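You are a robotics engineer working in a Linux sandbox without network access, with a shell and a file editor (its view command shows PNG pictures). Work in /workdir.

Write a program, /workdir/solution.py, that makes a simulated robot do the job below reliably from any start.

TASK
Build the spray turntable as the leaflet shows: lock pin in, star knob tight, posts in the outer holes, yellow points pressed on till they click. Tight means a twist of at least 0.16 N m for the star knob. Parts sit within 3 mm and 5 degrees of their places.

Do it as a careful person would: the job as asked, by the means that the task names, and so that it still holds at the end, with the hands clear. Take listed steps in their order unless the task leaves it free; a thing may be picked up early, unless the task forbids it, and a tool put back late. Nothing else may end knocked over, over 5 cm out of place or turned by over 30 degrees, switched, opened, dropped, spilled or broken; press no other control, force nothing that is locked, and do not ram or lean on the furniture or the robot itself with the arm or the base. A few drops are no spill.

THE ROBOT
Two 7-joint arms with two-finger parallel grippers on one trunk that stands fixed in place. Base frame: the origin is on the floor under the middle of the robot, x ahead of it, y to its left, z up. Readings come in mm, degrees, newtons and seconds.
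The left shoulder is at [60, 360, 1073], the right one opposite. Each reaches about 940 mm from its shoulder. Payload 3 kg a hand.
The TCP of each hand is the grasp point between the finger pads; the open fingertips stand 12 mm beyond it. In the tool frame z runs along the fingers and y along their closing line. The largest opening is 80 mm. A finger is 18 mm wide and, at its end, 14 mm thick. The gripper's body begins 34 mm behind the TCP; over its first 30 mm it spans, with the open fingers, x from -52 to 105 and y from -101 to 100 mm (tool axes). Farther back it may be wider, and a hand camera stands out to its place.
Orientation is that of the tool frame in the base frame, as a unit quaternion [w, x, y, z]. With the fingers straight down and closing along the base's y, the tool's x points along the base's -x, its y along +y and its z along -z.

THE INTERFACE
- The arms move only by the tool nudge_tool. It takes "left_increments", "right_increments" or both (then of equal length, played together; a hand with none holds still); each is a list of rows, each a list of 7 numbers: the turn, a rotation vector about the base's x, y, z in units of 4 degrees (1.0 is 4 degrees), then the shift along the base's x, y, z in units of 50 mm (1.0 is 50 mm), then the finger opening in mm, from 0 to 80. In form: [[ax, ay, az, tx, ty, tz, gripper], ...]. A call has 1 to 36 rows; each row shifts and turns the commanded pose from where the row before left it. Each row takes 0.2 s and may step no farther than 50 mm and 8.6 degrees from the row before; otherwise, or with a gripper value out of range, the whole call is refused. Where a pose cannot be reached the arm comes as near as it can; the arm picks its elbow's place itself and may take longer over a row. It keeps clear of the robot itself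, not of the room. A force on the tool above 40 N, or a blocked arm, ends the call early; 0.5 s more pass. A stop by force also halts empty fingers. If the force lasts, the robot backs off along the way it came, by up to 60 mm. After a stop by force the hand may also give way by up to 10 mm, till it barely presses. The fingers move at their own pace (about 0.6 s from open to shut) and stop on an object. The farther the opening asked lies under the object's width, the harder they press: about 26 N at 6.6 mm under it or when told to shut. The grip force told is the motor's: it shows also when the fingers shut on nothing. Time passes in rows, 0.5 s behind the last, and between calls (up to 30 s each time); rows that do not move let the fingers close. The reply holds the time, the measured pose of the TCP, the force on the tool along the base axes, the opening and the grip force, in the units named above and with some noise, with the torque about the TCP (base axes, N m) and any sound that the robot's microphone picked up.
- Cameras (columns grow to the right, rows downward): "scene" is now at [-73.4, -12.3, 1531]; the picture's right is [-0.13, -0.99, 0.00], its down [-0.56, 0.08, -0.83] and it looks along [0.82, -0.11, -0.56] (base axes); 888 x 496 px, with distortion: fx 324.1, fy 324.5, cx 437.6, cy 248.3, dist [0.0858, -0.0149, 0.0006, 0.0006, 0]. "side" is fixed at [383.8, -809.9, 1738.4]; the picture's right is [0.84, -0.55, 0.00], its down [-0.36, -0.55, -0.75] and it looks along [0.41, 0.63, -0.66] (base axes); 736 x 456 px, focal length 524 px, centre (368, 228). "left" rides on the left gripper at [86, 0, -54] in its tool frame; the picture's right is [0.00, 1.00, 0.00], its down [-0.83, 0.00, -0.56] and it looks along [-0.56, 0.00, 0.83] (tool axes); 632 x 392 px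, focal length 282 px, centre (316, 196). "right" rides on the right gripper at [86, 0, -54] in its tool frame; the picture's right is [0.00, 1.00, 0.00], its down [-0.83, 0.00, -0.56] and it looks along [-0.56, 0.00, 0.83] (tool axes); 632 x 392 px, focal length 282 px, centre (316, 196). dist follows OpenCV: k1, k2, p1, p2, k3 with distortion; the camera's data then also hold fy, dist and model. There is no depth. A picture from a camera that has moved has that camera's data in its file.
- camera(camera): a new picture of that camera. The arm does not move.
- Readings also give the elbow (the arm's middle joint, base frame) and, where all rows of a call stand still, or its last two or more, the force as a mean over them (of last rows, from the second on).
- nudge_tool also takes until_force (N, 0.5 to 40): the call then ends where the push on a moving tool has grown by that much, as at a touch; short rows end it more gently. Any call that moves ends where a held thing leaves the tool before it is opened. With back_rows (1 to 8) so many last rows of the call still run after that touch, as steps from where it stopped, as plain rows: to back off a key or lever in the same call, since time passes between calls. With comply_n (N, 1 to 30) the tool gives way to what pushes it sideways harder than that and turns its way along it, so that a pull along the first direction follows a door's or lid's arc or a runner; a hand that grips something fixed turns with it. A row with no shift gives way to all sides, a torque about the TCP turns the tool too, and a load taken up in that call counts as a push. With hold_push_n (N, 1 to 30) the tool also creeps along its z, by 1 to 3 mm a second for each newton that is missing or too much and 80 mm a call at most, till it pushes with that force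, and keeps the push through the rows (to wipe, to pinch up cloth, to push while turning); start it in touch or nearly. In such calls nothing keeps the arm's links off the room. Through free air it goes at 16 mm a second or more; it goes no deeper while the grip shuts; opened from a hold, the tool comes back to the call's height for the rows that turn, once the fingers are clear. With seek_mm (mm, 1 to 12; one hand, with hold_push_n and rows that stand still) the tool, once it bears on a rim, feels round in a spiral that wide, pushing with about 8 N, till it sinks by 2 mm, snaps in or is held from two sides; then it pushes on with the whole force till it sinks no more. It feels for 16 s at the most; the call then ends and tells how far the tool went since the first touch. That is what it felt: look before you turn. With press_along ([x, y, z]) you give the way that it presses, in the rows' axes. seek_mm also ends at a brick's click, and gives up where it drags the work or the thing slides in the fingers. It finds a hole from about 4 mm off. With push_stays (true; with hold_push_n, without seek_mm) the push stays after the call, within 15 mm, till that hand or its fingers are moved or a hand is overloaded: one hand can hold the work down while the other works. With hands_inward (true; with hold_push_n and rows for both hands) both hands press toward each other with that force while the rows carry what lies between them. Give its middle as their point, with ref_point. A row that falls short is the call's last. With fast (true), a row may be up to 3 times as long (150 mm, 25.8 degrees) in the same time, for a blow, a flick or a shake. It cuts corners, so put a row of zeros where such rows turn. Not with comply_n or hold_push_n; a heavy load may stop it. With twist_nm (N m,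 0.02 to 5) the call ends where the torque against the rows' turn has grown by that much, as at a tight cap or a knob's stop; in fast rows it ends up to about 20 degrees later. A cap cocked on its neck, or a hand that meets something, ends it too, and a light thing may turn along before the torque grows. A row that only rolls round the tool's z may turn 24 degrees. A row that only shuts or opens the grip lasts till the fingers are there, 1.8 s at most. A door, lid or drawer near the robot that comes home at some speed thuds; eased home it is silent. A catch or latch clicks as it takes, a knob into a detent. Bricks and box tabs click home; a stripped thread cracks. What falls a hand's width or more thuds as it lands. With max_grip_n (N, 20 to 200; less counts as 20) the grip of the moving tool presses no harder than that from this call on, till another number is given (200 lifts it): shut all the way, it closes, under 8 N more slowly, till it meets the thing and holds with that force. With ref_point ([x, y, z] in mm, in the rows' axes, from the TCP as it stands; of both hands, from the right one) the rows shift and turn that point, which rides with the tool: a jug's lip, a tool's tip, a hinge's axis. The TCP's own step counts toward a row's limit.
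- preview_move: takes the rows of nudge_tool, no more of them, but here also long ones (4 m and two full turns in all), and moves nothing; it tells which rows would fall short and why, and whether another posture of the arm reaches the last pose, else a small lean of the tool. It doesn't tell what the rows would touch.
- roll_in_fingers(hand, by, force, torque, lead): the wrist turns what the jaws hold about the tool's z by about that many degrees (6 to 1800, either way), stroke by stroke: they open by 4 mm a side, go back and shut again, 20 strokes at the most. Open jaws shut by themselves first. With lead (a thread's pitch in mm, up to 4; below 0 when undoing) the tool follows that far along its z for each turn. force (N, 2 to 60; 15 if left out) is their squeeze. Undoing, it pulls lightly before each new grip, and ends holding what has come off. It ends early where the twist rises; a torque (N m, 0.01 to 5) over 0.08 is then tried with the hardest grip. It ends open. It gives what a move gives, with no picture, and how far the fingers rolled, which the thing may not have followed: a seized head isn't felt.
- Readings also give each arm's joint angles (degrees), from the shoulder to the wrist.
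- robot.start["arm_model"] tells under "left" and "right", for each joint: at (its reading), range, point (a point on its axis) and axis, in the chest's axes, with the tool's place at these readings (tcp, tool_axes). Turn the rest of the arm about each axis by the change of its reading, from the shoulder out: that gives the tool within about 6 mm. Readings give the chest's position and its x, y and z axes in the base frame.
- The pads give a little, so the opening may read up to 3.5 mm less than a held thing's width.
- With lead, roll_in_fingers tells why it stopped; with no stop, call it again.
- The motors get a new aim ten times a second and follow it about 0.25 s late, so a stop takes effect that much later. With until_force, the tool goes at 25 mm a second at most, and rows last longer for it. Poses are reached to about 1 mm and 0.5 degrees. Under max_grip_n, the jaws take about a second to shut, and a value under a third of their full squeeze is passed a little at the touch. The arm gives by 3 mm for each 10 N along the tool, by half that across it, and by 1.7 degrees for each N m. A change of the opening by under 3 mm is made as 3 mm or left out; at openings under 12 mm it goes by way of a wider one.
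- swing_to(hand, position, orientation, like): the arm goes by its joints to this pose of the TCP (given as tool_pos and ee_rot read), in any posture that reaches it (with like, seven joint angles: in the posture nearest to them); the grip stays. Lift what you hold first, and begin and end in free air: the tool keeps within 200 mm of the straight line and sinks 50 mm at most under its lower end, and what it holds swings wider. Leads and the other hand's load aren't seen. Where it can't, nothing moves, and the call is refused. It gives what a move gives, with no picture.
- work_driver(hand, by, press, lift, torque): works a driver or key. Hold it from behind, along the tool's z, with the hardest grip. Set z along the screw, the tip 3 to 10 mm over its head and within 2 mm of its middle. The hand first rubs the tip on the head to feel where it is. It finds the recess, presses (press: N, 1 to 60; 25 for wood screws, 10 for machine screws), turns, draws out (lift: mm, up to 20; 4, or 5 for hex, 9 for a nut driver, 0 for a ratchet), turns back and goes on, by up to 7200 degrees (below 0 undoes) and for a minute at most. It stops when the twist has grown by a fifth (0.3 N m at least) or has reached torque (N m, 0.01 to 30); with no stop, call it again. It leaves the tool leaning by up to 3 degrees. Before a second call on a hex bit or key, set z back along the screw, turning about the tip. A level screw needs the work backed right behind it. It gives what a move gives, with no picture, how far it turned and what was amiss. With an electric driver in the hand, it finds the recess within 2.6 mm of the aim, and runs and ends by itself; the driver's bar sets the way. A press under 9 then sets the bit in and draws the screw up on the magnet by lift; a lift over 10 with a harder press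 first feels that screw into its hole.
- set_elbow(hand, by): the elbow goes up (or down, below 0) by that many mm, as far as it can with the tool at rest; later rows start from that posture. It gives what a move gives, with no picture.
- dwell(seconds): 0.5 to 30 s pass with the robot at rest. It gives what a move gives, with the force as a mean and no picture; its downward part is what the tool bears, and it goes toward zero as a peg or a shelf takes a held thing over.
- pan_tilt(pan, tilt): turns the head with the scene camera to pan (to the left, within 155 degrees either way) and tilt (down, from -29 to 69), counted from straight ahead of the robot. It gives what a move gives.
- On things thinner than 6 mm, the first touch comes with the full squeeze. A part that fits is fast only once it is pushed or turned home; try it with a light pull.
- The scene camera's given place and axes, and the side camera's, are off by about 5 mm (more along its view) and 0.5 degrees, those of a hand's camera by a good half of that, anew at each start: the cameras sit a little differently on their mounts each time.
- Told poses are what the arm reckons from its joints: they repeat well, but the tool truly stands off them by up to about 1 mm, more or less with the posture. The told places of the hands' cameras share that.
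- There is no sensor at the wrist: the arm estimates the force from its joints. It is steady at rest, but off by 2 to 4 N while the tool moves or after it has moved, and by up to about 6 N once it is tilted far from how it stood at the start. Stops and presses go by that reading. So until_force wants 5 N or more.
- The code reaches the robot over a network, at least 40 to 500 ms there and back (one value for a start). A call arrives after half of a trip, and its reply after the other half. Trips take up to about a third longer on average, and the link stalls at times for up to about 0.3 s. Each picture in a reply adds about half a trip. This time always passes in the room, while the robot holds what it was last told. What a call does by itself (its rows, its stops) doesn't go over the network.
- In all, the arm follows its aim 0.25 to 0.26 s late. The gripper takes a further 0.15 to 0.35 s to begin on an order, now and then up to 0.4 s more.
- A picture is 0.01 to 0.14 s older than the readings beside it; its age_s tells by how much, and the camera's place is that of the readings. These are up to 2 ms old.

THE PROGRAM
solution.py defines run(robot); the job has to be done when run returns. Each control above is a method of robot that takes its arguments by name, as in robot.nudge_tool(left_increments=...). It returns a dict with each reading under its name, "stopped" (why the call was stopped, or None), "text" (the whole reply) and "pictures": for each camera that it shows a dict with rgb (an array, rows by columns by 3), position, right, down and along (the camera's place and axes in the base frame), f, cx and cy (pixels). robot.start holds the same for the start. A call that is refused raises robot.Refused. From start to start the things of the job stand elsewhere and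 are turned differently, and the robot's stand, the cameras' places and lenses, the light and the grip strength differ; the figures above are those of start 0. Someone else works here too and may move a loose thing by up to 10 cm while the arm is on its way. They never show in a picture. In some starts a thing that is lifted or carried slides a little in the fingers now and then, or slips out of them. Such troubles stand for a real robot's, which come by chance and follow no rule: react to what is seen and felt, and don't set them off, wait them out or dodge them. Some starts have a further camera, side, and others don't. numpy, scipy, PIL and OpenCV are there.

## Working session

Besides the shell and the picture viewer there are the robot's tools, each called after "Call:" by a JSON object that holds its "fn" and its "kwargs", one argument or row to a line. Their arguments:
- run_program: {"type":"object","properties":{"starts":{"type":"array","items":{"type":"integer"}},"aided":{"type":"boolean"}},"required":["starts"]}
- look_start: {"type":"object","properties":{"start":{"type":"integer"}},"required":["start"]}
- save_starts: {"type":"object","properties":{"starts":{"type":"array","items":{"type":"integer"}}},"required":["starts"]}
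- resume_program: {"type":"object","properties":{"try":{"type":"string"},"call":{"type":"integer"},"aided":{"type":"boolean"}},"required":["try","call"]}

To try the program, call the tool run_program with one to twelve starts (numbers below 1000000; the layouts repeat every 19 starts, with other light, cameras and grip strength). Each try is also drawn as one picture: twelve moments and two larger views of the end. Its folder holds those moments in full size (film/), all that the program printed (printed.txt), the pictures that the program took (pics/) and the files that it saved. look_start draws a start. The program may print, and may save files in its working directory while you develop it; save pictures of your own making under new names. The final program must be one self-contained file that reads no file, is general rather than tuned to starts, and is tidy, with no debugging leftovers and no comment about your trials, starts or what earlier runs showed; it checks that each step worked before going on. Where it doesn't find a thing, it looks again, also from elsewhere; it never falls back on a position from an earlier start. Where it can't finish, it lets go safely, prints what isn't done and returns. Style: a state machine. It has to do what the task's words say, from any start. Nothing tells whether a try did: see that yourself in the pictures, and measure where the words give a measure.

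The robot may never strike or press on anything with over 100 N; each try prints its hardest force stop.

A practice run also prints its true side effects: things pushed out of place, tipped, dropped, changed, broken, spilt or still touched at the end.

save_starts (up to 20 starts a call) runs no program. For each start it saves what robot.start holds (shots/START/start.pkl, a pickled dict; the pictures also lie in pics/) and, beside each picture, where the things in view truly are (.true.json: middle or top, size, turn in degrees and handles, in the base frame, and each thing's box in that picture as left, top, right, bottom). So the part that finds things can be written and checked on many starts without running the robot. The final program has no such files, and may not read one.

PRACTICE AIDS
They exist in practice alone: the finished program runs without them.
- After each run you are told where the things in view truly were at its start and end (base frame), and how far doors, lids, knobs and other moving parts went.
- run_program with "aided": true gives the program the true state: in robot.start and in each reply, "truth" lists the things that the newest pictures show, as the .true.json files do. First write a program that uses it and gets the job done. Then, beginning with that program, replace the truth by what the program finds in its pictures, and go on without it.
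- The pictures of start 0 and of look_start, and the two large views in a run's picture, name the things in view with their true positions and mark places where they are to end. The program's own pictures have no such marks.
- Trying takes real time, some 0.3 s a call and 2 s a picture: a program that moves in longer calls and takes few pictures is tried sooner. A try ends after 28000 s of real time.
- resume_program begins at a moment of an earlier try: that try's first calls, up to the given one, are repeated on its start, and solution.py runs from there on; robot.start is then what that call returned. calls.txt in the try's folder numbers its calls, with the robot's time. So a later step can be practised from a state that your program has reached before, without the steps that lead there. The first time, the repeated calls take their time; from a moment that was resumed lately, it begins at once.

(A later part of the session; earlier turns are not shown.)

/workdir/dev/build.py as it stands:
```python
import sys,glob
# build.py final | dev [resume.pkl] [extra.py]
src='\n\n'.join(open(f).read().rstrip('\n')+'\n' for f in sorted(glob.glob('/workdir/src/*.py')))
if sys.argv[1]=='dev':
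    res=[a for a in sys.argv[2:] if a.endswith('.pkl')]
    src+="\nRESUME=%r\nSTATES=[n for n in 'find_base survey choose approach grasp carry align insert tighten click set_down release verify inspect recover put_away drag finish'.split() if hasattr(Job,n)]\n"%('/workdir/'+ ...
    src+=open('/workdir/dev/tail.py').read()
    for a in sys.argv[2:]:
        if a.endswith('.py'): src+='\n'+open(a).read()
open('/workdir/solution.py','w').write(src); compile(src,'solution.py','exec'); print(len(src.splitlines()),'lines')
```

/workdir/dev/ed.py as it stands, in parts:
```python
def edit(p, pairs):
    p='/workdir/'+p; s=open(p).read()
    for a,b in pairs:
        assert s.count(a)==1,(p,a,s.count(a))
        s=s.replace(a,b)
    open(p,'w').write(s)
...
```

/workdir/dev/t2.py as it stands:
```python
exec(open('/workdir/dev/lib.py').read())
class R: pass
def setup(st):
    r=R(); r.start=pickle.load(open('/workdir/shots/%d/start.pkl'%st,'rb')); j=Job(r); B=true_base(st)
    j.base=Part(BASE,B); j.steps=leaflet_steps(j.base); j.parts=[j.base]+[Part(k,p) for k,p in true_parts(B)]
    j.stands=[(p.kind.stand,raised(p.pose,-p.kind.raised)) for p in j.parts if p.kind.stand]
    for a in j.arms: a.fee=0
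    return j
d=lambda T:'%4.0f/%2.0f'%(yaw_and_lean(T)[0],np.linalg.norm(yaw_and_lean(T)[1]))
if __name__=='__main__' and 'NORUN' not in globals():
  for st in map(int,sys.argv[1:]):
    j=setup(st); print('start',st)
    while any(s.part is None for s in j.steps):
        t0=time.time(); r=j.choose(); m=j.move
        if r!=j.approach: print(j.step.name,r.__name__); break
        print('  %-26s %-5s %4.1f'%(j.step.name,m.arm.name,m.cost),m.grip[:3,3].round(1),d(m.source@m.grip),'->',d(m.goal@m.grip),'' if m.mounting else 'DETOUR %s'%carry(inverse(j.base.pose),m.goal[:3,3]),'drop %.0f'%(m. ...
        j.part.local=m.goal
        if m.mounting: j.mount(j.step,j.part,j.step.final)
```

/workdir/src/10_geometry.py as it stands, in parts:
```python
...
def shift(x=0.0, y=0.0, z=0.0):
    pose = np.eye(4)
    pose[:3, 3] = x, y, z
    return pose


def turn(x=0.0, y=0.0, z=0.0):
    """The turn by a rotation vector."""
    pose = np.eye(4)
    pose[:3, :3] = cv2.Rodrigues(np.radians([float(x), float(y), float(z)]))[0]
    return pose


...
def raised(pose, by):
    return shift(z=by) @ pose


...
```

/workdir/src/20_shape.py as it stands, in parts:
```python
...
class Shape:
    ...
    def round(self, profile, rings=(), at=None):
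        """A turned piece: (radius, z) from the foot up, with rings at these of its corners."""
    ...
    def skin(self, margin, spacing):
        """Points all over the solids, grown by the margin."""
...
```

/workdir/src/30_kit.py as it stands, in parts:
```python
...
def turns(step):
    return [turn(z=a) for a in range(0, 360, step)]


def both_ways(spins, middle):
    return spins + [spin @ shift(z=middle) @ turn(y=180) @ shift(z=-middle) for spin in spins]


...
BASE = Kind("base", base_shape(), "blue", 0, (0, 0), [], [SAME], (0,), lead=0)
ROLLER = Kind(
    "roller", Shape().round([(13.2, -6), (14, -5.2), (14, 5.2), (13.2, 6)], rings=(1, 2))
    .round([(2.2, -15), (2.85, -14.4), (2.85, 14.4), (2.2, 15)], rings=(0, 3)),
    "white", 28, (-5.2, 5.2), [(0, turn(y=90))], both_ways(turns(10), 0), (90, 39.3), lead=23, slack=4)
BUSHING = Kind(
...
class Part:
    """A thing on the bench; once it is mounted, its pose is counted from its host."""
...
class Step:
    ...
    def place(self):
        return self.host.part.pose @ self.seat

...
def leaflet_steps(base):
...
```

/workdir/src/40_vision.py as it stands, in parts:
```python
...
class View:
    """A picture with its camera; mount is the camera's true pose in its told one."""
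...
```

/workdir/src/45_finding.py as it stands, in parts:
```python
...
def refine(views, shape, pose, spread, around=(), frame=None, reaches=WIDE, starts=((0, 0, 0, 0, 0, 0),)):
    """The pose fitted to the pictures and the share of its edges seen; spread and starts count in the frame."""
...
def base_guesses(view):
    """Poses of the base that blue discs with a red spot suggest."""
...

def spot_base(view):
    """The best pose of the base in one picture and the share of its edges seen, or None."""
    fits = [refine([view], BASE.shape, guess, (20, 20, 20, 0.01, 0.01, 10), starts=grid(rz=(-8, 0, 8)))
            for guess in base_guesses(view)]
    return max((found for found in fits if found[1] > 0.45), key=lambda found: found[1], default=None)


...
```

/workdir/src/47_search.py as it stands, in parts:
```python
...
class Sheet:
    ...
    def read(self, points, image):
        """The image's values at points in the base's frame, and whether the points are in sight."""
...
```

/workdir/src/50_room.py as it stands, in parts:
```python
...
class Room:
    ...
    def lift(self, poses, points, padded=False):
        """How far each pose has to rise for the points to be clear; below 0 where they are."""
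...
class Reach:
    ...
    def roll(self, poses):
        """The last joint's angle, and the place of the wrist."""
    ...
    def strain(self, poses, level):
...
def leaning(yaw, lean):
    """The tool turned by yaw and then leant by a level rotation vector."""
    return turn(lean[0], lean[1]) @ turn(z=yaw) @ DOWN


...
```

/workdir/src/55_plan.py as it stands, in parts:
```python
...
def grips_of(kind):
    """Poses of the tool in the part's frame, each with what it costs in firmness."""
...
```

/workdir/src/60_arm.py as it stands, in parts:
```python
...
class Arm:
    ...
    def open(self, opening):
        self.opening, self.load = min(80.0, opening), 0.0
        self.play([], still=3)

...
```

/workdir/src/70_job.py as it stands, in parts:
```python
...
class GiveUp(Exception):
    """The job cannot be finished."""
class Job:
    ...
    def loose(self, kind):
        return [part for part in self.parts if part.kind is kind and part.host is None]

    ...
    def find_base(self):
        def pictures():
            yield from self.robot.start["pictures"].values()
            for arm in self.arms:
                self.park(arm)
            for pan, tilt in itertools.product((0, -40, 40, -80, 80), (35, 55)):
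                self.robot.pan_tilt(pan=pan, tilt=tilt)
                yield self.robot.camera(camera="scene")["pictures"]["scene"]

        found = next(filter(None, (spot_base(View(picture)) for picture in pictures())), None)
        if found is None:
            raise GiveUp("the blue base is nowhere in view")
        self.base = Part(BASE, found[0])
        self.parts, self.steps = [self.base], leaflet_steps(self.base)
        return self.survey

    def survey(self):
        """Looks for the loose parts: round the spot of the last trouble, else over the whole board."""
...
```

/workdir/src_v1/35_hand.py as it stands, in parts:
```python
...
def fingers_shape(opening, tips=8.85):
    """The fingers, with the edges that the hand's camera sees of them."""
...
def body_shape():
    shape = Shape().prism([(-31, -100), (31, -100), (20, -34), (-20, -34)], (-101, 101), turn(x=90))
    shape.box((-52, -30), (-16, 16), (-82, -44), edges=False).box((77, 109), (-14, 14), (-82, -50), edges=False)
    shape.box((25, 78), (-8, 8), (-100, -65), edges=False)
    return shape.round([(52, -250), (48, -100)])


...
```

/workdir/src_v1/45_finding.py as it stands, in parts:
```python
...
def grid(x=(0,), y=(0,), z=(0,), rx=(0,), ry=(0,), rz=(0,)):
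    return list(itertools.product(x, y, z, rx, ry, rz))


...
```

```bash
cd /workdir && cat > dev/t7.py <<'EOF'
NORUN=1
exec(open('/workdir/dev/t2.py').read())
st=int(sys.argv[1])
j=setup(st)
step=j.steps[0]
part=j.loose(ROLLER)[0]
room=j.room([part])
for arm in j.arms[1:]:
  for c,g in grips_of(ROLLER):
    poses=step.place@np.array(ROLLER.spins); tools=poses@g
    s=np.maximum(arm.reach.strain(tools,976),arm.reach.strain(raised(tools,38),976))+50*(np.abs(tools[:,2,1])>0.4)+8*tools[:,2,1]**2
    lf=room.lift(tools,fingers_shape(37,tips=12).skin(0.5,4)); lb=room.lift(tools,body_shape().skin(2.5,4.5))
    tot=s+10*np.maximum(lf,0)+10*np.maximum(lb,0)
    i=tot.argmin()
    if c<6: print(round(c,1),g[:3,3].round(1),d(tools[i]),'strain %.1f fingers %.1f body %.1f'%(s[i],lf[i],lb[i]))
EOF
python3 dev/t7.py 11; grep -n "ROLLER = " -A4 src_v1/30_kit.py; grep -n "def grips_of" -A16 src_v1/55_plan.py
```

```text
0.0 [0. 0. 0.]   -0/10 strain 92.9 fingers 2.1 body 2.0
0.1 [0. 0. 0.]   -2/22 strain 4.1 fingers 8.5 body -13.8
0.1 [0. 0. 0.]    2/22 strain 120.8 fingers 8.5 body -13.8
0.2 [0. 0. 0.]   -4/28 strain 3.6 fingers 9.4 body 3.6
0.2 [0. 0. 0.]    0/20 strain 204.6 fingers -1.0 body -2.8
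0.3 [0. 0. 0.]    0/30 strain 3.0 fingers -0.4 body 29.2
0.3 [0. 0. 0.]    0/30 strain 255.0 fingers -0.4 body 18.2
0.4 [0. 0. 0.]    0/40 strain 5.0 fingers -0.3 body 44.0
0.4 [0. 0. 0.] -180/40 strain 5.6 fingers -0.3 body 65.5
0.5 [0. 0. 0.]    0/50 strain 7.5 fingers -0.7 body 58.3
0.5 [0. 0. 0.] -180/50 strain 8.0 fingers -0.7 body 77.0
0.6 [0. 0. 0.]    0/60 strain 88.7 fingers -1.5 body 71.2
0.6 [0. 0. 0.] -180/60 strain 89.1 fingers -1.5 body 91.8
0.7 [0. 0. 0.]    0/70 strain 114.3 fingers -2.8 body 86.0
0.7 [0. 0. 0.] -180/70 strain 114.6 fingers -2.8 body 100.9
0.8 [3. 0. 0.]   -0/10 strain 93.5 fingers -0.9 body -0.9
0.8 [0. 0. 0.]   17/81 strain 126.5 fingers 6.2 body 85.1
0.8 [0. 0. 0.] -180/80 strain 127.9 fingers -4.5 body 110.1
0.8 [3.  0.  0.5]   -2/22 strain 4.1 fingers 5.7 body -17.3
0.8 [ 3.   0.  -0.5]    1/14 strain 138.3 fingers 0.6 body 1.2
0.9 [2.8 0.  1. ]   -4/28 strain 3.6 fingers 6.8 body -1.3
0.9 [ 2.8  0.  -1. ]    0/20 strain 206.8 fingers -3.8 body -1.6
1.1 [2.6 0.  1.5]    0/30 strain 3.0 fingers -3.0 body 26.6
1.1 [ 2.6  0.  -1.5]    0/30 strain 257.9 fingers -3.0 body 18.4
1.1 [2.3 0.  1.9]    0/40 strain 5.0 fingers -2.6 body 39.0
1.1 [ 2.3  0.  -1.9] -180/40 strain 5.6 fingers -2.6 body 60.6
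1.2 [1.9 0.  2.3]    0/50 strain 7.5 fingers -2.6 body 59.0
1.2 [ 1.9  0.  -2.3] -180/50 strain 8.0 fingers -2.6 body 71.7
1.4 [1.5 0.  2.6]    0/60 strain 87.2 fingers -3.0 body 71.8
1.4 [ 1.5  0.  -2.6] -180/60 strain 87.6 fingers -3.0 body 86.5
1.4 [5.5 0.  0. ]   -0/10 strain 94.0 fingers -3.3 body -3.4
1.4 [1.  0.  2.8]    0/70 strain 113.2 fingers -3.8 body 86.4
1.4 [ 1.   0.  -2.8] -180/70 strain 113.5 fingers -3.8 body 101.4
1.5 [5.4 0.  1. ]   -2/22 strain 4.1 fingers 3.4 body -19.6
1.5 [ 5.4  0.  -1. ]    1/14 strain 139.4 fingers -1.8 body -0.5
1.6 [0.5 0.  3. ]  -17/81 strain 133.0 fingers 5.7 body 84.6
1.6 [ 0.5  0.  -3. ] -180/80 strain 127.4 fingers -5.0 body 109.9
1.6 [5.2 0.  1.9]   -4/28 strain 3.6 fingers 4.6 body -3.5
1.6 [ 5.2  0.  -1.9]    2/22 strain 188.7 fingers -0.6 body -0.2
1.7 [ 4.8  0.  -2.7]    0/30 strain 260.3 fingers -5.2 body 18.1
1.8 [4.8 0.  2.8]   -5/36 strain 5.0 fingers 5.5 body 18.3
1.9 [4.2 0.  3.5]    0/40 strain 5.0 fingers -4.5 body 37.1
1.9 [ 4.2  0.  -3.5] -180/40 strain 5.6 fingers -4.5 body 58.3
2.1 [ 3.5  0.  -4.2] -180/50 strain 8.0 fingers -4.2 body 69.7
2.2 [3.5 0.  4.2]    0/50 strain 7.5 fingers -4.2 body 60.0
2.3 [2.8 0.  4.8]    0/60 strain 86.0 fingers -4.3 body 72.6
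2.3 [ 2.8  0.  -4.8] -180/60 strain 86.4 fingers -4.3 body 84.9
2.4 [ 1.9  0.  -5.2] -180/70 strain 112.7 fingers -4.7 body 100.5
2.5 [ 1.   0.  -5.4] -180/80 strain 126.9 fingers -5.4 body 110.2
2.5 [1.9 0.  5.2]    0/70 strain 112.4 fingers -4.7 body 85.5
2.6 [1.  0.  5.4]  -17/81 strain 132.6 fingers 5.3 body 84.2
5.1 [ 1.4  0.  -7.9] -180/80 strain 126.5 fingers -5.9 body 109.7
5.2 [ 4.   0.  -6.9] -174/61 strain 79.4 fingers 0.1 body 80.2
5.3 [2.7 0.  7.5]    7/70 strain 107.1 fingers 0.1 body 86.3
5.3 [ 2.7  0.  -7.5] -180/70 strain 111.8 fingers -5.5 body 99.4
5.4 [1.4 0.  7.9]    0/80 strain 126.5 fingers -5.9 body 84.2
5.4 [ 5.1  0.  -6.1] -180/50 strain 8.0 fingers -5.8 body 64.7
5.5 [4.  0.  6.9]    0/60 strain 84.7 fingers -5.5 body 71.3
5.6 [ 6.1  0.  -5.1]  176/41 strain 6.0 fingers -0.8 body 53.7
5.7 [5.1 0.  6.1]    0/50 strain 7.5 fingers -5.8 body 58.4
6.0 [6.1 0.  5.1]    4/41 strain 5.5 fingers -0.8 body 34.4
117:ROLLER = Kind(
118-    "roller",
119-    Shape().round([(13.2, -6), (14, -5.2), (14, 5.2), (13.2, 6)], rings=(1, 2))
120-    .round([(2.2, -15), (2.85, -14.4), (2.85, 14.4), (2.2, 15)], rings=(0, 3)),
121-    "white", 28, [(cost, shift(x) @ turn(y=90)) for x, cost in ((3, 0), (5.5, 1))], both_ways(turns(10), 0), (90, 39.3), lead=23)
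21:def grips_of(kind):
22-    """Poses of the tool in the part's frame, each with what it costs in firmness."""
23-    hand = hand_points(min(80, kind.width + LET_GO_BY), 0.5, 3)
24-    grips = []
25-    for (cost, hold), tilt, back in itertools.product(kind.holds, range(-70, 71, 10), (0, 3)):
26-        grip = hold @ turn(y=tilt) @ DOWN @ shift(z=-back)
27-        if not kind.shape.meets(carry(grip, hand)):
28-            grips.append((cost + back / 2 + abs(tilt) / 100, grip))
29-    return sorted(grips, key=lambda grip: grip[0])
30-
31-
32-def stand_costs(room, reach, tools, opening, rise):
33-    """What it costs to have the open hand at each of these poses, and to rise from there."""
34-    level = room.bench[2, 3]
35-    costs = np.maximum(reach.strain(tools, level), reach.strain(raised(tools, rise), level))
36-    costs += OUT_OF_REACH * (np.abs(tools[:, 2, 1]) > 0.4)
37-    for finger_margin, body_margin, penalty in ((0.5, 2.5, OUT_OF_REACH), (1.5, 5, 1.2), (3, 10, 0.5)):
```

```bash
cd /workdir && cat > dev/t7.py <<'EOF'
NORUN=1
exec(open('/workdir/dev/t2.py').read())
st=int(sys.argv[1])
j=setup(st)
step=j.steps[0]
part=j.loose(ROLLER)[0]
room=j.room([part])
for arm in j.arms:
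  for lean in (15,20,22.5,25,27.5,30):
    for back in (0,3,5.5):
        T=shift(*step.place[:3,3])@leaning(0,(0,-lean))@shift(z=-back)
        st_=[np.linalg.norm(arm.reach.roll(raised(T,r))[1]-arm.reach.shoulder) for r in (0,29,38,45)]
        print(arm.name,lean,back,np.round(st_),'fingers %.1f body %.1f / %.1f'%(room.lift(T,fingers_shape(37,tips=12).skin(0.5,4))[0],room.lift(T,body_shape().skin(2.5,4.5))[0],room.lift(T,body_shape().skin(0,4.5))[0]))
EOF
python3 dev/t7.py 11; grep -h "== roller" runs/*start11/printed.txt runs/*start0/printed.txt | tail -20
```

```text
left 15 0 [730. 735. 737. 739.] fingers -1.5 body 17.8 / 14.8
left 15 3 [730. 735. 737. 739.] fingers -4.4 body 14.6 / 11.9
left 15 5.5 [730. 735. 737. 739.] fingers -6.8 body 12.2 / 9.5
left 20 0 [715. 720. 722. 723.] fingers -1.0 body 22.0 / 18.9
left 20 3 [715. 720. 721. 723.] fingers -3.8 body 18.9 / 16.1
left 20 5.5 [714. 719. 721. 723.] fingers -6.2 body 16.5 / 13.7
left 22.5 0 [708. 713. 714. 716.] fingers -0.8 body 24.5 / 21.7
left 22.5 3 [708. 712. 714. 715.] fingers -3.6 body 20.3 / 18.9
left 22.5 5.5 [707. 712. 714. 715.] fingers -5.9 body 18.0 / 14.9
left 25 0 [701. 706. 707. 709.] fingers -0.7 body 25.8 / 22.7
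left 25 3 [701. 705. 707. 708.] fingers -3.4 body 23.1 / 19.9
left 25 5.5 [700. 705. 706. 708.] fingers -5.6 body 20.5 / 17.7
left 27.5 0 [695. 699. 700. 702.] fingers -0.5 body 28.3 / 25.4
left 27.5 3 [694. 698. 700. 701.] fingers -3.2 body 23.9 / 22.7
left 27.5 5.5 [693. 698. 699. 700.] fingers -5.4 body 21.7 / 18.5
left 30 0 [689. 692. 694. 695.] fingers -0.4 body 29.2 / 28.2
left 30 3 [688. 692. 693. 694.] fingers -3.0 body 26.6 / 23.4
left 30 5.5 [687. 691. 692. 694.] fingers -5.2 body 24.2 / 21.3
right 15 0 [699. 704. 706. 708.] fingers -1.5 body 17.8 / 14.8
right 15 3 [699. 704. 706. 708.] fingers -4.4 body 14.6 / 11.9
right 15 5.5 [698. 704. 706. 708.] fingers -6.8 body 12.2 / 9.5
right 20 0 [683. 688. 690. 692.] fingers -1.0 body 22.0 / 18.9
right 20 3 [683. 688. 690. 691.] fingers -3.8 body 18.9 / 16.1
right 20 5.5 [683. 688. 689. 691.] fingers -6.2 body 16.5 / 13.7
right 22.5 0 [676. 681. 682. 684.] fingers -0.8 body 24.5 / 21.7
right 22.5 3 [675. 680. 682. 683.] fingers -3.6 body 20.3 / 18.9
right 22.5 5.5 [675. 680. 682. 683.] fingers -5.9 body 18.0 / 14.9
right 25 0 [669. 673. 675. 676.] fingers -0.7 body 25.8 / 22.7
right 25 3 [668. 673. 674. 676.] fingers -3.4 body 23.1 / 19.9
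right 25 5.5 [668. 672. 674. 675.] fingers -5.6 body 20.5 / 17.7
right 27.5 0 [662. 666. 668. 669.] fingers -0.5 body 28.3 / 25.4
right 27.5 3 [661. 666. 667. 669.] fingers -3.2 body 23.9 / 22.7
right 27.5 5.5 [661. 665. 667. 668.] fingers -5.4 body 21.7 / 18.5
right 30 0 [656. 660. 661. 662.] fingers -0.4 body 29.2 / 28.2
right 30 3 [655. 659. 660. 661.] fingers -3.0 body 26.6 / 23.4
right 30 5.5 [654. 658. 659. 661.] fingers -5.2 body 24.2 / 21.3
[52 t78 c1.0] choose == roller 1 in its fork: right cost 9.9 grip [11.41  0.    1.04] yaw -2 lean 14 -> yaw -2 lean 22 mounting True
[52 t79 c1.0] choose == roller 1 in its fork: right cost 7.7 grip [11.41  0.    1.04] yaw -0 lean 14 -> yaw -2 lean 22 mounting True
[76 t126 c0.3] choose == roller 2 in its fork: left cost 3.4 grip [5.5 0.  0. ] yaw 1 lean 10 -> yaw -91 lean 14 mounting True
[101 t171 c0.4] choose == roller 3 in its fork: right cost 5.5 grip [3. 0. 0.] yaw 0 lean 20 -> yaw 90 lean 20 mounting True
[125 t218 c0.0] choose == roller 4 in its fork: left cost 1.5 grip [3. 0. 0.] yaw 1 lean 10 -> yaw 0 lean 10 mounting True
```

```bash
cd /workdir && cat dev/ed.py && python3 - <<'EOF'
exec(open('dev/ed.py').read())
edit('src/30_kit.py',[('''    "white", 28, (-5.2, 5.2), [(0, turn(y=90))], both_ways(turns(10), 0), (90, 39.3), lead=23, slack=4)''','''    "white", 28, (-5.2, 5.2), [(0, turn(y=90))], both_ways(turns(10), 0), (90, 39.3), lead=23, slack=3, drop=6)''')])
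EOF
timeout 550 python3 dev/t2.py 11 0 2
```

```text
def edit(p, pairs):
    p='/workdir/'+p; s=open(p).read()
    for a,b in pairs:
        assert s.count(a)==1,(p,a,s.count(a))
        s=s.replace(a,b)
    open(p,'w').write(s)
def cut(p, start, end, new):
    p='/workdir/'+p; s=open(p).read(); i=s.index(start); j=s.index(end,i) if end else len(s)
    open(p,'w').write(s[:i]+new+s[j:])
start 11
  roller 1 in its fork       left  11.1 [5.2 0.  1.9]    0/20 ->    4/28  drop 5 1.3s
  roller 2 in its fork       left   3.0 [3.  0.  0.5]    0/10 ->  -90/10  drop 0 0.5s
  roller 3 in its fork       right  5.7 [2.8 0.  1. ]    0/20 ->   90/20  drop 0 0.4s
  roller 4 in its fork       left   1.9 [3.  0.  0.5]    0/10 ->   -0/10  drop 0 0.2s
  bushing on the spindle     left   5.4 [ 0.  0. 40.]    0/20 ->  -30/20  drop 17 1.3s
  platter on the bushing     left   7.2 [ 0.  0. 25.]    0/20 ->    0/20  drop 0 0.6s
  lock pin in                left   5.1 [-0.5  0.  46. ]   45/10 ->  -30/10  drop 0 0.7s
  long arm in the hub        right  6.3 [42.  0. 17.]    0/20 ->   90/20  drop 0 0.4s
  short arm in the hub       right  3.1 [42.  0. 17.]    0/ 0 ->  180/ 0  drop 0 0.4s
  washer on the spindle      left  12.4 [0.  0.  9.7]    0/20 ->  -30/20  drop 9 0.6s
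  star knob tight            left   4.1 [ 0.  0. 23.]  -30/20 ->    0/20  drop 0 0.5s
  post 1 in its outer hole   right  0.0 [ 0.  0. 29.]    0/ 0 ->   30/ 0  drop 0 0.6s
  post 2 in its outer hole   right  6.6 [ 0.  0. 32.]    0/20 ->   30/20  drop 0 2.0s
  post 3 in its outer hole   right  0.3 [ 0.  0. 29.]    0/ 0 ->   15/ 0  drop 0 0.1s
  post 4 in its outer hole   right  9.7 [-1.5  0.  34.6]   30/30 ->   30/30  drop 0 0.8s
  point 1 clicked on         right  2.1 [ 0.  0. 13.]   15/ 0 ->   30/ 0  drop 0 1.2s
  point 2 clicked on         right 11.3 [-1.5  0.  15.6]   15/30 ->   30/30  drop 0 2.1s
  point 3 clicked on         right  2.6 [ 0.  0. 13.]  -15/ 0 ->   15/ 0  drop 0 0.6s
  point 4 clicked on         right 12.6 [-1.5  0.  15.6]  -15/30 ->   30/30  drop 0 1.0s
start 0
  roller 1 in its fork       right  8.1 [5.4 0.  1. ]    0/10 ->   -2/22  drop 5 1.2s
  roller 2 in its fork       left   4.0 [5.4 0.  1. ]    0/10 ->  -91/14  drop 0 0.5s
  roller 3 in its fork       right  6.2 [2.8 0.  1. ]    0/20 ->   90/20  drop 0 0.4s
  roller 4 in its fork       left   2.2 [3.  0.  0.5]    0/10 ->   -0/10  drop 0 0.2s
  bushing on the spindle     left   7.3 [ 0.  0. 40.]    0/20 ->  -30/20  drop 17 1.0s
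  platter on the bushing     left   9.2 [-2.8  0.  29.8]    0/30 ->    0/30  drop 0 0.3s
  lock pin in                right  7.9 [-1.   0.  45.8]   45/20 ->   45/20  drop 0 0.5s
  long arm in the hub        right  4.7 [42.  0. 17.]    0/10 ->   90/10  drop 0 0.1s
  short arm in the hub       right  2.6 [42.  0. 17.]    0/ 0 ->  180/ 0  drop 0 0.1s
  washer on the spindle      left  13.8 [0.  0.  9.7]  -15/20 ->  -30/20  drop 9 0.4s
  star knob tight            left   7.5 [ 0.  0. 23.]  -30/30 ->    0/30  drop 0 0.3s
  post 1 in its outer hole   right  0.0 [ 0.  0. 29.]    0/ 0 ->   30/ 0  drop 0 0.3s
  post 2 in its outer hole   right  4.7 [ 0.  0. 32.]    0/20 ->   30/20  drop 0 1.7s
  post 3 in its outer hole   right  0.0 [ 0.  0. 29.]    0/ 0 ->   15/ 0  drop 0 0.3s
  post 4 in its outer hole   right  8.8 [-1.5  0.  34.6]   30/30 ->   30/30  drop 0 0.6s
  point 1 clicked on         right  2.1 [ 0.  0. 13.]    0/ 0 ->   30/ 0  drop 0 1.1s
  point 2 clicked on         right  8.9 [-1.   0.  15.8]    0/20 ->   30/20  drop 0 1.8s
  point 3 clicked on         right  2.2 [ 0.  0. 13.]  -15/ 0 ->   15/ 0  drop 0 0.6s
  point 4 clicked on         right 11.6 [-1.5  0.  15.6]  -15/30 ->   30/30  drop 0 1.2s
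start 2
  roller 1 in its fork       right  1.3 [3. 0. 0.]  -45/ 0 ->  -45/ 0  drop 0 0.5s
  roller 2 in its fork       right  2.3 [3. 0. 0.]  -45/ 0 ->   45/ 0  drop 0 0.6s
  roller 3 in its fork       right  2.9 [3. 0. 0.]  -45/ 0 -> -135/10  drop 1 0.4s
  roller 4 in its fork       right  9.4 [5.4 0.  1. ]  135/10 ->  133/22  drop 5 0.2s
  bushing on the spindle     right  2.5 [ 0.  0. 40.]   15/ 0 ->  -45/ 0  drop 12 0.7s
  platter on the bushing     right  2.9 [ 0.  0. 25.]  -45/ 0 ->  -45/ 0  drop 0 0.3s
  lock pin in                right  4.7 [-0.  0. 46.]  -15/ 0 ->  -45/ 0  drop 0 0.5s
  long arm in the hub        right  0.9 [42.  0. 14.]  -45/ 0 ->   45/ 0  drop 0 0.1s
  short arm in the hub       right  1.1 [42.  0. 17.]  -45/ 0 ->  -45/ 0  drop 0 0.1s
  washer on the spindle      right  2.5 [0. 0. 7.]   -0/ 0 ->  -45/ 0  drop 9 0.2s
  star knob tight            right  0.1 [ 0.  0. 23.]  -15/ 0 ->   15/ 0  drop 0 0.0s
  post 1 in its outer hole   right  0.0 [ 0.  0. 29.]  -60/ 0 ->  -45/ 0  drop 0 0.2s
  post 2 in its outer hole   right  0.0 [ 0.  0. 29.]  -60/ 0 ->  -15/ 0  drop 0 0.2s
  post 3 in its outer hole   right  0.0 [ 0.  0. 29.]  -45/ 0 ->  -60/ 0  drop 0 0.1s
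  post 4 in its outer hole   right  2.0 [ 0.  0. 29.] -135/10 ->  -45/10  drop 0 0.4s
  point 1 clicked on         right  2.1 [ 0.  0. 13.]  -75/ 0 ->  -45/ 0  drop 0 1.2s
  point 2 clicked on         right  2.8 [ 0.  0. 13.] -105/ 0 ->  -15/ 0  drop 0 1.0s
  point 3 clicked on         right  5.4 [-0.5  0.  16. ]  -45/10 ->  -15/10  drop 0 0.7s
  point 4 clicked on         right  6.5 [ 0.5  0.  16. ] -120/10 ->  -45/10  drop 0 0.4s
```

```bash
cd /workdir && cat dev/t3.py; timeout 400 python3 dev/t3.py; python3 dev/build.py dev
```

```text
exec(open('/workdir/dev/lib.py').read())
for i in range(19):
    s=pickle.load(open(f'/workdir/shots/{i}/start.pkl','rb')); B=true_base(i); out=[]
    for c in s['pictures']:
        t=time.time(); v=View(s['pictures'][c]); r=spot_base(v)
        out.append('%s '%c[:3]+('none' if r is None else '%s %.0f q%.2f'%((r[0][:3,3]-B[:3,3]).round(),wrap(yaw_of(r[0])-yaw_of(B)),r[1]))+' %.1fs'%(time.time()-t))
    print(i,' | '.join(out))
0 sce [ 6.  8. -6.] 1 q0.59 0.4s | rig [-3. -0. -2.] 6 q0.47 0.4s | lef [-1.  1.  4.] 0 q0.49 0.3s | sid [-5. -6.  3.] 0 q0.56 0.4s
1 sce [-8. -4. 10.] 0 q0.54 0.4s | rig [-1. -0. -2.] 0 q0.62 0.5s | lef none 0.7s | sid [ 9. -0.  1.] 0 q0.50 0.6s
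2 sce [-5. -2. -7.] -0 q0.62 0.5s | rig none 0.2s | lef none 0.0s | sid [-2. -3.  2.] 0 q0.62 0.5s
3 sce [-3.  3.  8.] 0 q0.67 0.6s | rig none 0.7s | lef [-1.  5.  3.] -0 q0.46 1.0s | sid [ 2.  2. -4.] 0 q0.55 0.8s
4 sce [ 3.  2. -1.] 1 q0.58 0.4s | rig [-2.  1.  6.] 0 q0.55 0.8s | lef none 0.3s | sid [ 4. -7. -2.] -0 q0.60 0.5s
5 sce [-1.  6. -1.] 0 q0.53 0.4s | rig [-7. -6.  2.] 0 q0.47 0.6s | lef none 0.2s | sid none 0.5s
6 sce [-8.  8. 11.] 0 q0.59 0.5s | rig [-1.  1.  1.] 0 q0.60 0.5s | lef none 0.3s | sid [-2. -5.  7.] 0 q0.61 0.8s
7 sce [-6.  6. 15.] 0 q0.61 0.4s | rig [ 1. -7.  3.] -0 q0.56 0.5s | lef [-2. -1. -6.] -0 q0.61 0.8s | sid [ 1. -7.  8.] 0 q0.69 0.5s
8 sce [ -9. -12.   4.] -0 q0.58 0.4s | rig none 0.4s | lef none 0.3s | sid [-1.  4.  3.] 0 q0.63 0.5s
9 sce [ -2. -11.  15.] -1 q0.56 0.3s | rig none 0.6s | lef none 0.3s | sid [  4.  -3. -10.] -0 q0.58 0.6s
10 sce [3. 8. 1.] -0 q0.60 0.6s | rig [-1.  0. -6.] 0 q0.57 0.6s | lef none 0.7s | sid [ 2. -2.  2.] -0 q0.63 0.7s
11 sce [-6.  5. -7.] 0 q0.62 0.6s | rig [ 0. -0. -1.] 0 q0.58 0.5s | lef [-2. -2. -0.] -0 q0.50 0.7s | sid [3. 5. 3.] 0 q0.67 0.4s
12 sce [-5.  0. -4.] 0 q0.59 0.4s | rig [ 1.  2. -6.] 0 q0.54 0.3s | lef [4. 1. 2.] 0 q0.65 0.3s | sid [-2. -4.  1.] -0 q0.65 0.5s
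13 sce [ 6.  7. -6.] 1 q0.66 0.3s | rig [-9. -1.  5.] 0 q0.52 0.5s | lef [5. 3. 2.] 0 q0.65 0.5s | sid [6. 4. 3.] -0 q0.64 0.5s
14 sce [-7. -1.  2.] -0 q0.62 0.4s | rig [-2.  0.  7.] 0 q0.54 0.7s | lef none 0.2s | sid [-1. -7. -5.] -0 q0.62 0.9s
15 sce [1. 2. 9.] -0 q0.50 0.3s | rig [-4. -2.  5.] -0 q0.62 0.9s | lef [2. 2. 2.] 0 q0.57 0.5s | sid none 0.3s
16 sce [ 5.  2. -1.] 0 q0.52 0.4s | rig [-3. -1. -0.] 0 q0.65 0.6s | lef [-0.  1.  4.] 0 q0.58 0.5s | sid [-2. -4.  2.] -0 q0.61 0.4s
17 sce [ -5.   4. -12.] 0 q0.61 0.4s | rig [-1. -3. -3.] -0 q0.47 0.4s | lef [ 4.  1. -2.] 0 q0.64 0.7s | sid [ 8. -4.  8.] 0 q0.69 0.5s
18 sce [-7. 12.  4.] 1 q0.58 0.4s | rig [0. 2. 4.] 1 q0.68 0.6s | lef none 0.2s | sid none 0.1s
1963 lines
```

```bash
cd /workdir && python3 - <<'EOF'
exec(open('dev/ed.py').read())
edit('src/45_finding.py',[('''def spot_base(view):
    """The best pose of the base in one picture and the share of its edges seen, or None."""
    fits = [refine([view], BASE.shape, guess, (20, 20, 20, 0.01, 0.01, 10), starts=grid(rz=(-8, 0, 8)))
            for guess in base_guesses(view)]
    return max((found for found in fits if found[1] > 0.45), key=lambda found: found[1], default=None)
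''','''def spot_base(views):
    """The best pose of the base that any one of the pictures gives, or None."""
    fits = [refine([view], BASE.shape, guess, (20, 20, 20, 0.01, 0.01, 10), starts=grid(rz=(-8, 0, 8)))
            for view in views for guess in base_guesses(view)]
    pose, share = max(fits, key=lambda found: found[1], default=(None, 0))
    return pose if share > 0.38 else None
''')])
edit('src/70_job.py',[('''            yield from self.robot.start["pictures"].values()
''','''            yield self.robot.start["pictures"]
'''),('''                yield self.robot.camera(camera="scene")["pictures"]["scene"]

        found = next(filter(None, (spot_base(View(picture)) for picture in pictures())), None)
        if found is None:
            raise GiveUp("the blue base is nowhere in view")
        self.base = Part(BASE, found[0])
        self.parts, self.steps = [self.base], leaflet_steps(self.base)
        return self.survey
''','''                yield self.robot.camera(camera="scene")["pictures"]

        for some in pictures():
            pose = spot_base([View(picture) for picture in some.values()])
            if pose is not None:
                self.base = Part(BASE, pose)
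                self.parts, self.steps = [self.base], leaflet_steps(self.base)
                return self.survey
        raise GiveUp("the blue base is nowhere in view")
''')])
EOF
python3 dev/build.py dev
```

```text
1965 lines
```

Call:
{"fn": "run_program", "kwargs": {
  "starts": [0],
  "aided": true
}}

```text
start 0: the program ran to its end; ended at 1808 s after 1107 calls; force stops 0; side effects: none; picture: runs/013_start0/film.png
truly, at the start (base frame, mm): nylon roller middle [675.0, 300.0, 990.0], turned -89.0 degrees; nylon roller middle [675.0, 242.0, 990.0], turned -89.0 degrees; nylon roller middle [675.0, 184.0, 990.0], turned -89.0 degrees; nylon roller middle [675.0, 126.0, 990.0], turned -89.0 degrees; bronze bushing middle [745.0, 300.0, 996.0], turned -90.0 degrees; platter middle [880.0, 230.0, 994.0], turned -90.0 degrees; long arm middle [805.0, -480.0, 985.0], turned 0.0 degrees; short arm middle [770.0, -420.0, 985.0], turned 0.0 degrees; thick washer middle [745.0, 242.0, 985.0], turned -90.0 degrees; lock pin middle [745.0, 115.0, 1000.0], turned -90.0 degrees; riser post middle [670.0, -360.0, 999.0], turned -90.0 degrees; riser post middle [726.0, -360.0, 999.0], turned -90.0 degrees; riser post middle [782.0, -360.0, 999.0], turned -90.0 degrees; riser post middle [838.0, -360.0, 999.0], turned -90.0 degrees; star knob middle [745.0, 177.0, 989.0], turned -90.0 degrees; cone point middle [670.0, -297.0, 993.0], turned -90.0 degrees
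truly, at the end (base frame, mm): nylon roller middle [755.0, -23.0, 1008.0], turned 0.0 degrees; nylon roller middle [693.0, -85.0, 1008.0], turned -90.0 degrees; nylon roller middle [755.0, -146.0, 1008.0], turned 0.0 degrees; nylon roller middle [817.0, -85.0, 1008.0], turned 90.0 degrees; bronze bushing middle [755.0, -85.0, 1012.0], turned -96.0 degrees; platter middle [755.0, -85.0, 1042.0], turned -90.0 degrees; long arm middle [805.0, -480.0, 985.0], turned 0.0 degrees; short arm middle [770.0, -420.0, 985.0], turned 0.0 degrees; thick washer middle [745.0, 242.0, 985.0], turned -90.0 degrees; lock pin middle [745.0, 115.0, 1000.0], turned -90.0 degrees; riser post middle [670.0, -360.0, 999.0], turned -90.0 degrees; riser post middle [726.0, -360.0, 999.0], turned -90.0 degrees; riser post middle [782.0, -360.0, 999.0], turned -90.0 degrees; riser post middle [838.0, -360.0, 999.0], turned -90.0 degrees; star knob middle [745.0, 177.0, 989.0], turned -90.0 degrees; cone point middle [670.0, -297.0, 993.0], turned -90.0 degrees
001
      pic 1005
      pic 1009
      pic 1013
      pic 1017
[1017 t1650 c17.0] survey 

  SEARCH platter 0.00; platter 0.00; platter 0.00; platter 0.00; platter 0.00; platter 0.05; post 0.00; post 0.00; post 0.00; post 0.00; post 0.19; post 0.00; post 0.00; post 0.00; post 0.00; post 0.14; post 0.22; post 0.21; washer 0.00; washer 0.12; washer 0.00; washer 0.07; washer 0.10; washer 0.10 missing ['platter', 'post', 'washer']
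    base [755.2  -84.9  976.19] yaw 0.09 left [ 0.45 -0.2   4.31 -0.11 -0.19  0.23] right [ 0.11 -0.52 -1.53 -0.43 -0.1   0.35]
[1017 t1650 c0.0] choose 
      pic 1023
      pic 1027
      pic 1031
      pic 1035
      #1037 [] ['left hand out of reach, approached as far as the arm can: row 1 (row 1: joint 1 at its end (1 is at the shoulder); short by 7.0 mm and 7.0 degrees)'] [689.7, 7.0, 1174.6] [1.3, 0.7, 0.2]
survey: the left arm did not reach its pose
[1039 t1697 c0.0] recover 
survey: the left arm did not reach its pose
[1043 t1705 c0.0] recover 
      pic 1047
      pic 1051
      pic 1055
      #1057 [] ['left hand out of reach, approached as far as the arm can: row 6 (row 6: joint 1 at its end (1 is at the shoulder); short by 5.0 mm and 2.0 degrees)'] [694.7, 14.8, 1177.5] [1.7, 0.7, 0.6]
survey: the left arm did not reach its pose
[1059 t1725 c0.0] recover 
survey: the left arm did not reach its pose
[1063 t1734 c0.0] recover 
      pic 1067
      pic 1071
      pic 1075
      pic 1079
      pic 1083
      pic 1089
      pic 1093
      pic 1097
      pic 1101
      pic 1105
[1105 t1788 c15.2] survey 
    post [  83.07 -275.25   23.  ] lean 0 err [ 0.71 -0.02  0.18] tilt 0
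  SEARCH platter 0.00; platter 0.00; platter 0.13; platter 0.00; platter 0.00; platter 0.00; post 0.62; post 0.00; post 0.00; post 0.00; post 0.00; post 0.18; post 0.00; post 0.00; post 0.26; post 0.09; post 0.22; post 0.00; washer 0.00; washer 0.09; washer 0.09; washer 0.07; washer 0.08; washer 0.07 missing ['platter', 'post', 'washer']
    base [755.2  -84.9  976.19] yaw 0.09 left [ 0.45 -0.2   4.31 -0.11 -0.19  0.23] right [ 0.11 -0.52 -1.53 -0.43 -0.1   0.35]
giving up: platter on the bushing did not work in 14 tries
[1107 t1808 c0.1] finish 
not done: platter on the bushing; lock pin in; long arm in the hub; short arm in the hub; washer on the spindle; star knob tight; post 1 in its outer hole; post 2 in its outer hole; post 3 in its outer hole; post 4 in its outer hole; point 1 clicked on; point 2 clicked on; point 3 clicked on; point 4 clicked on
```

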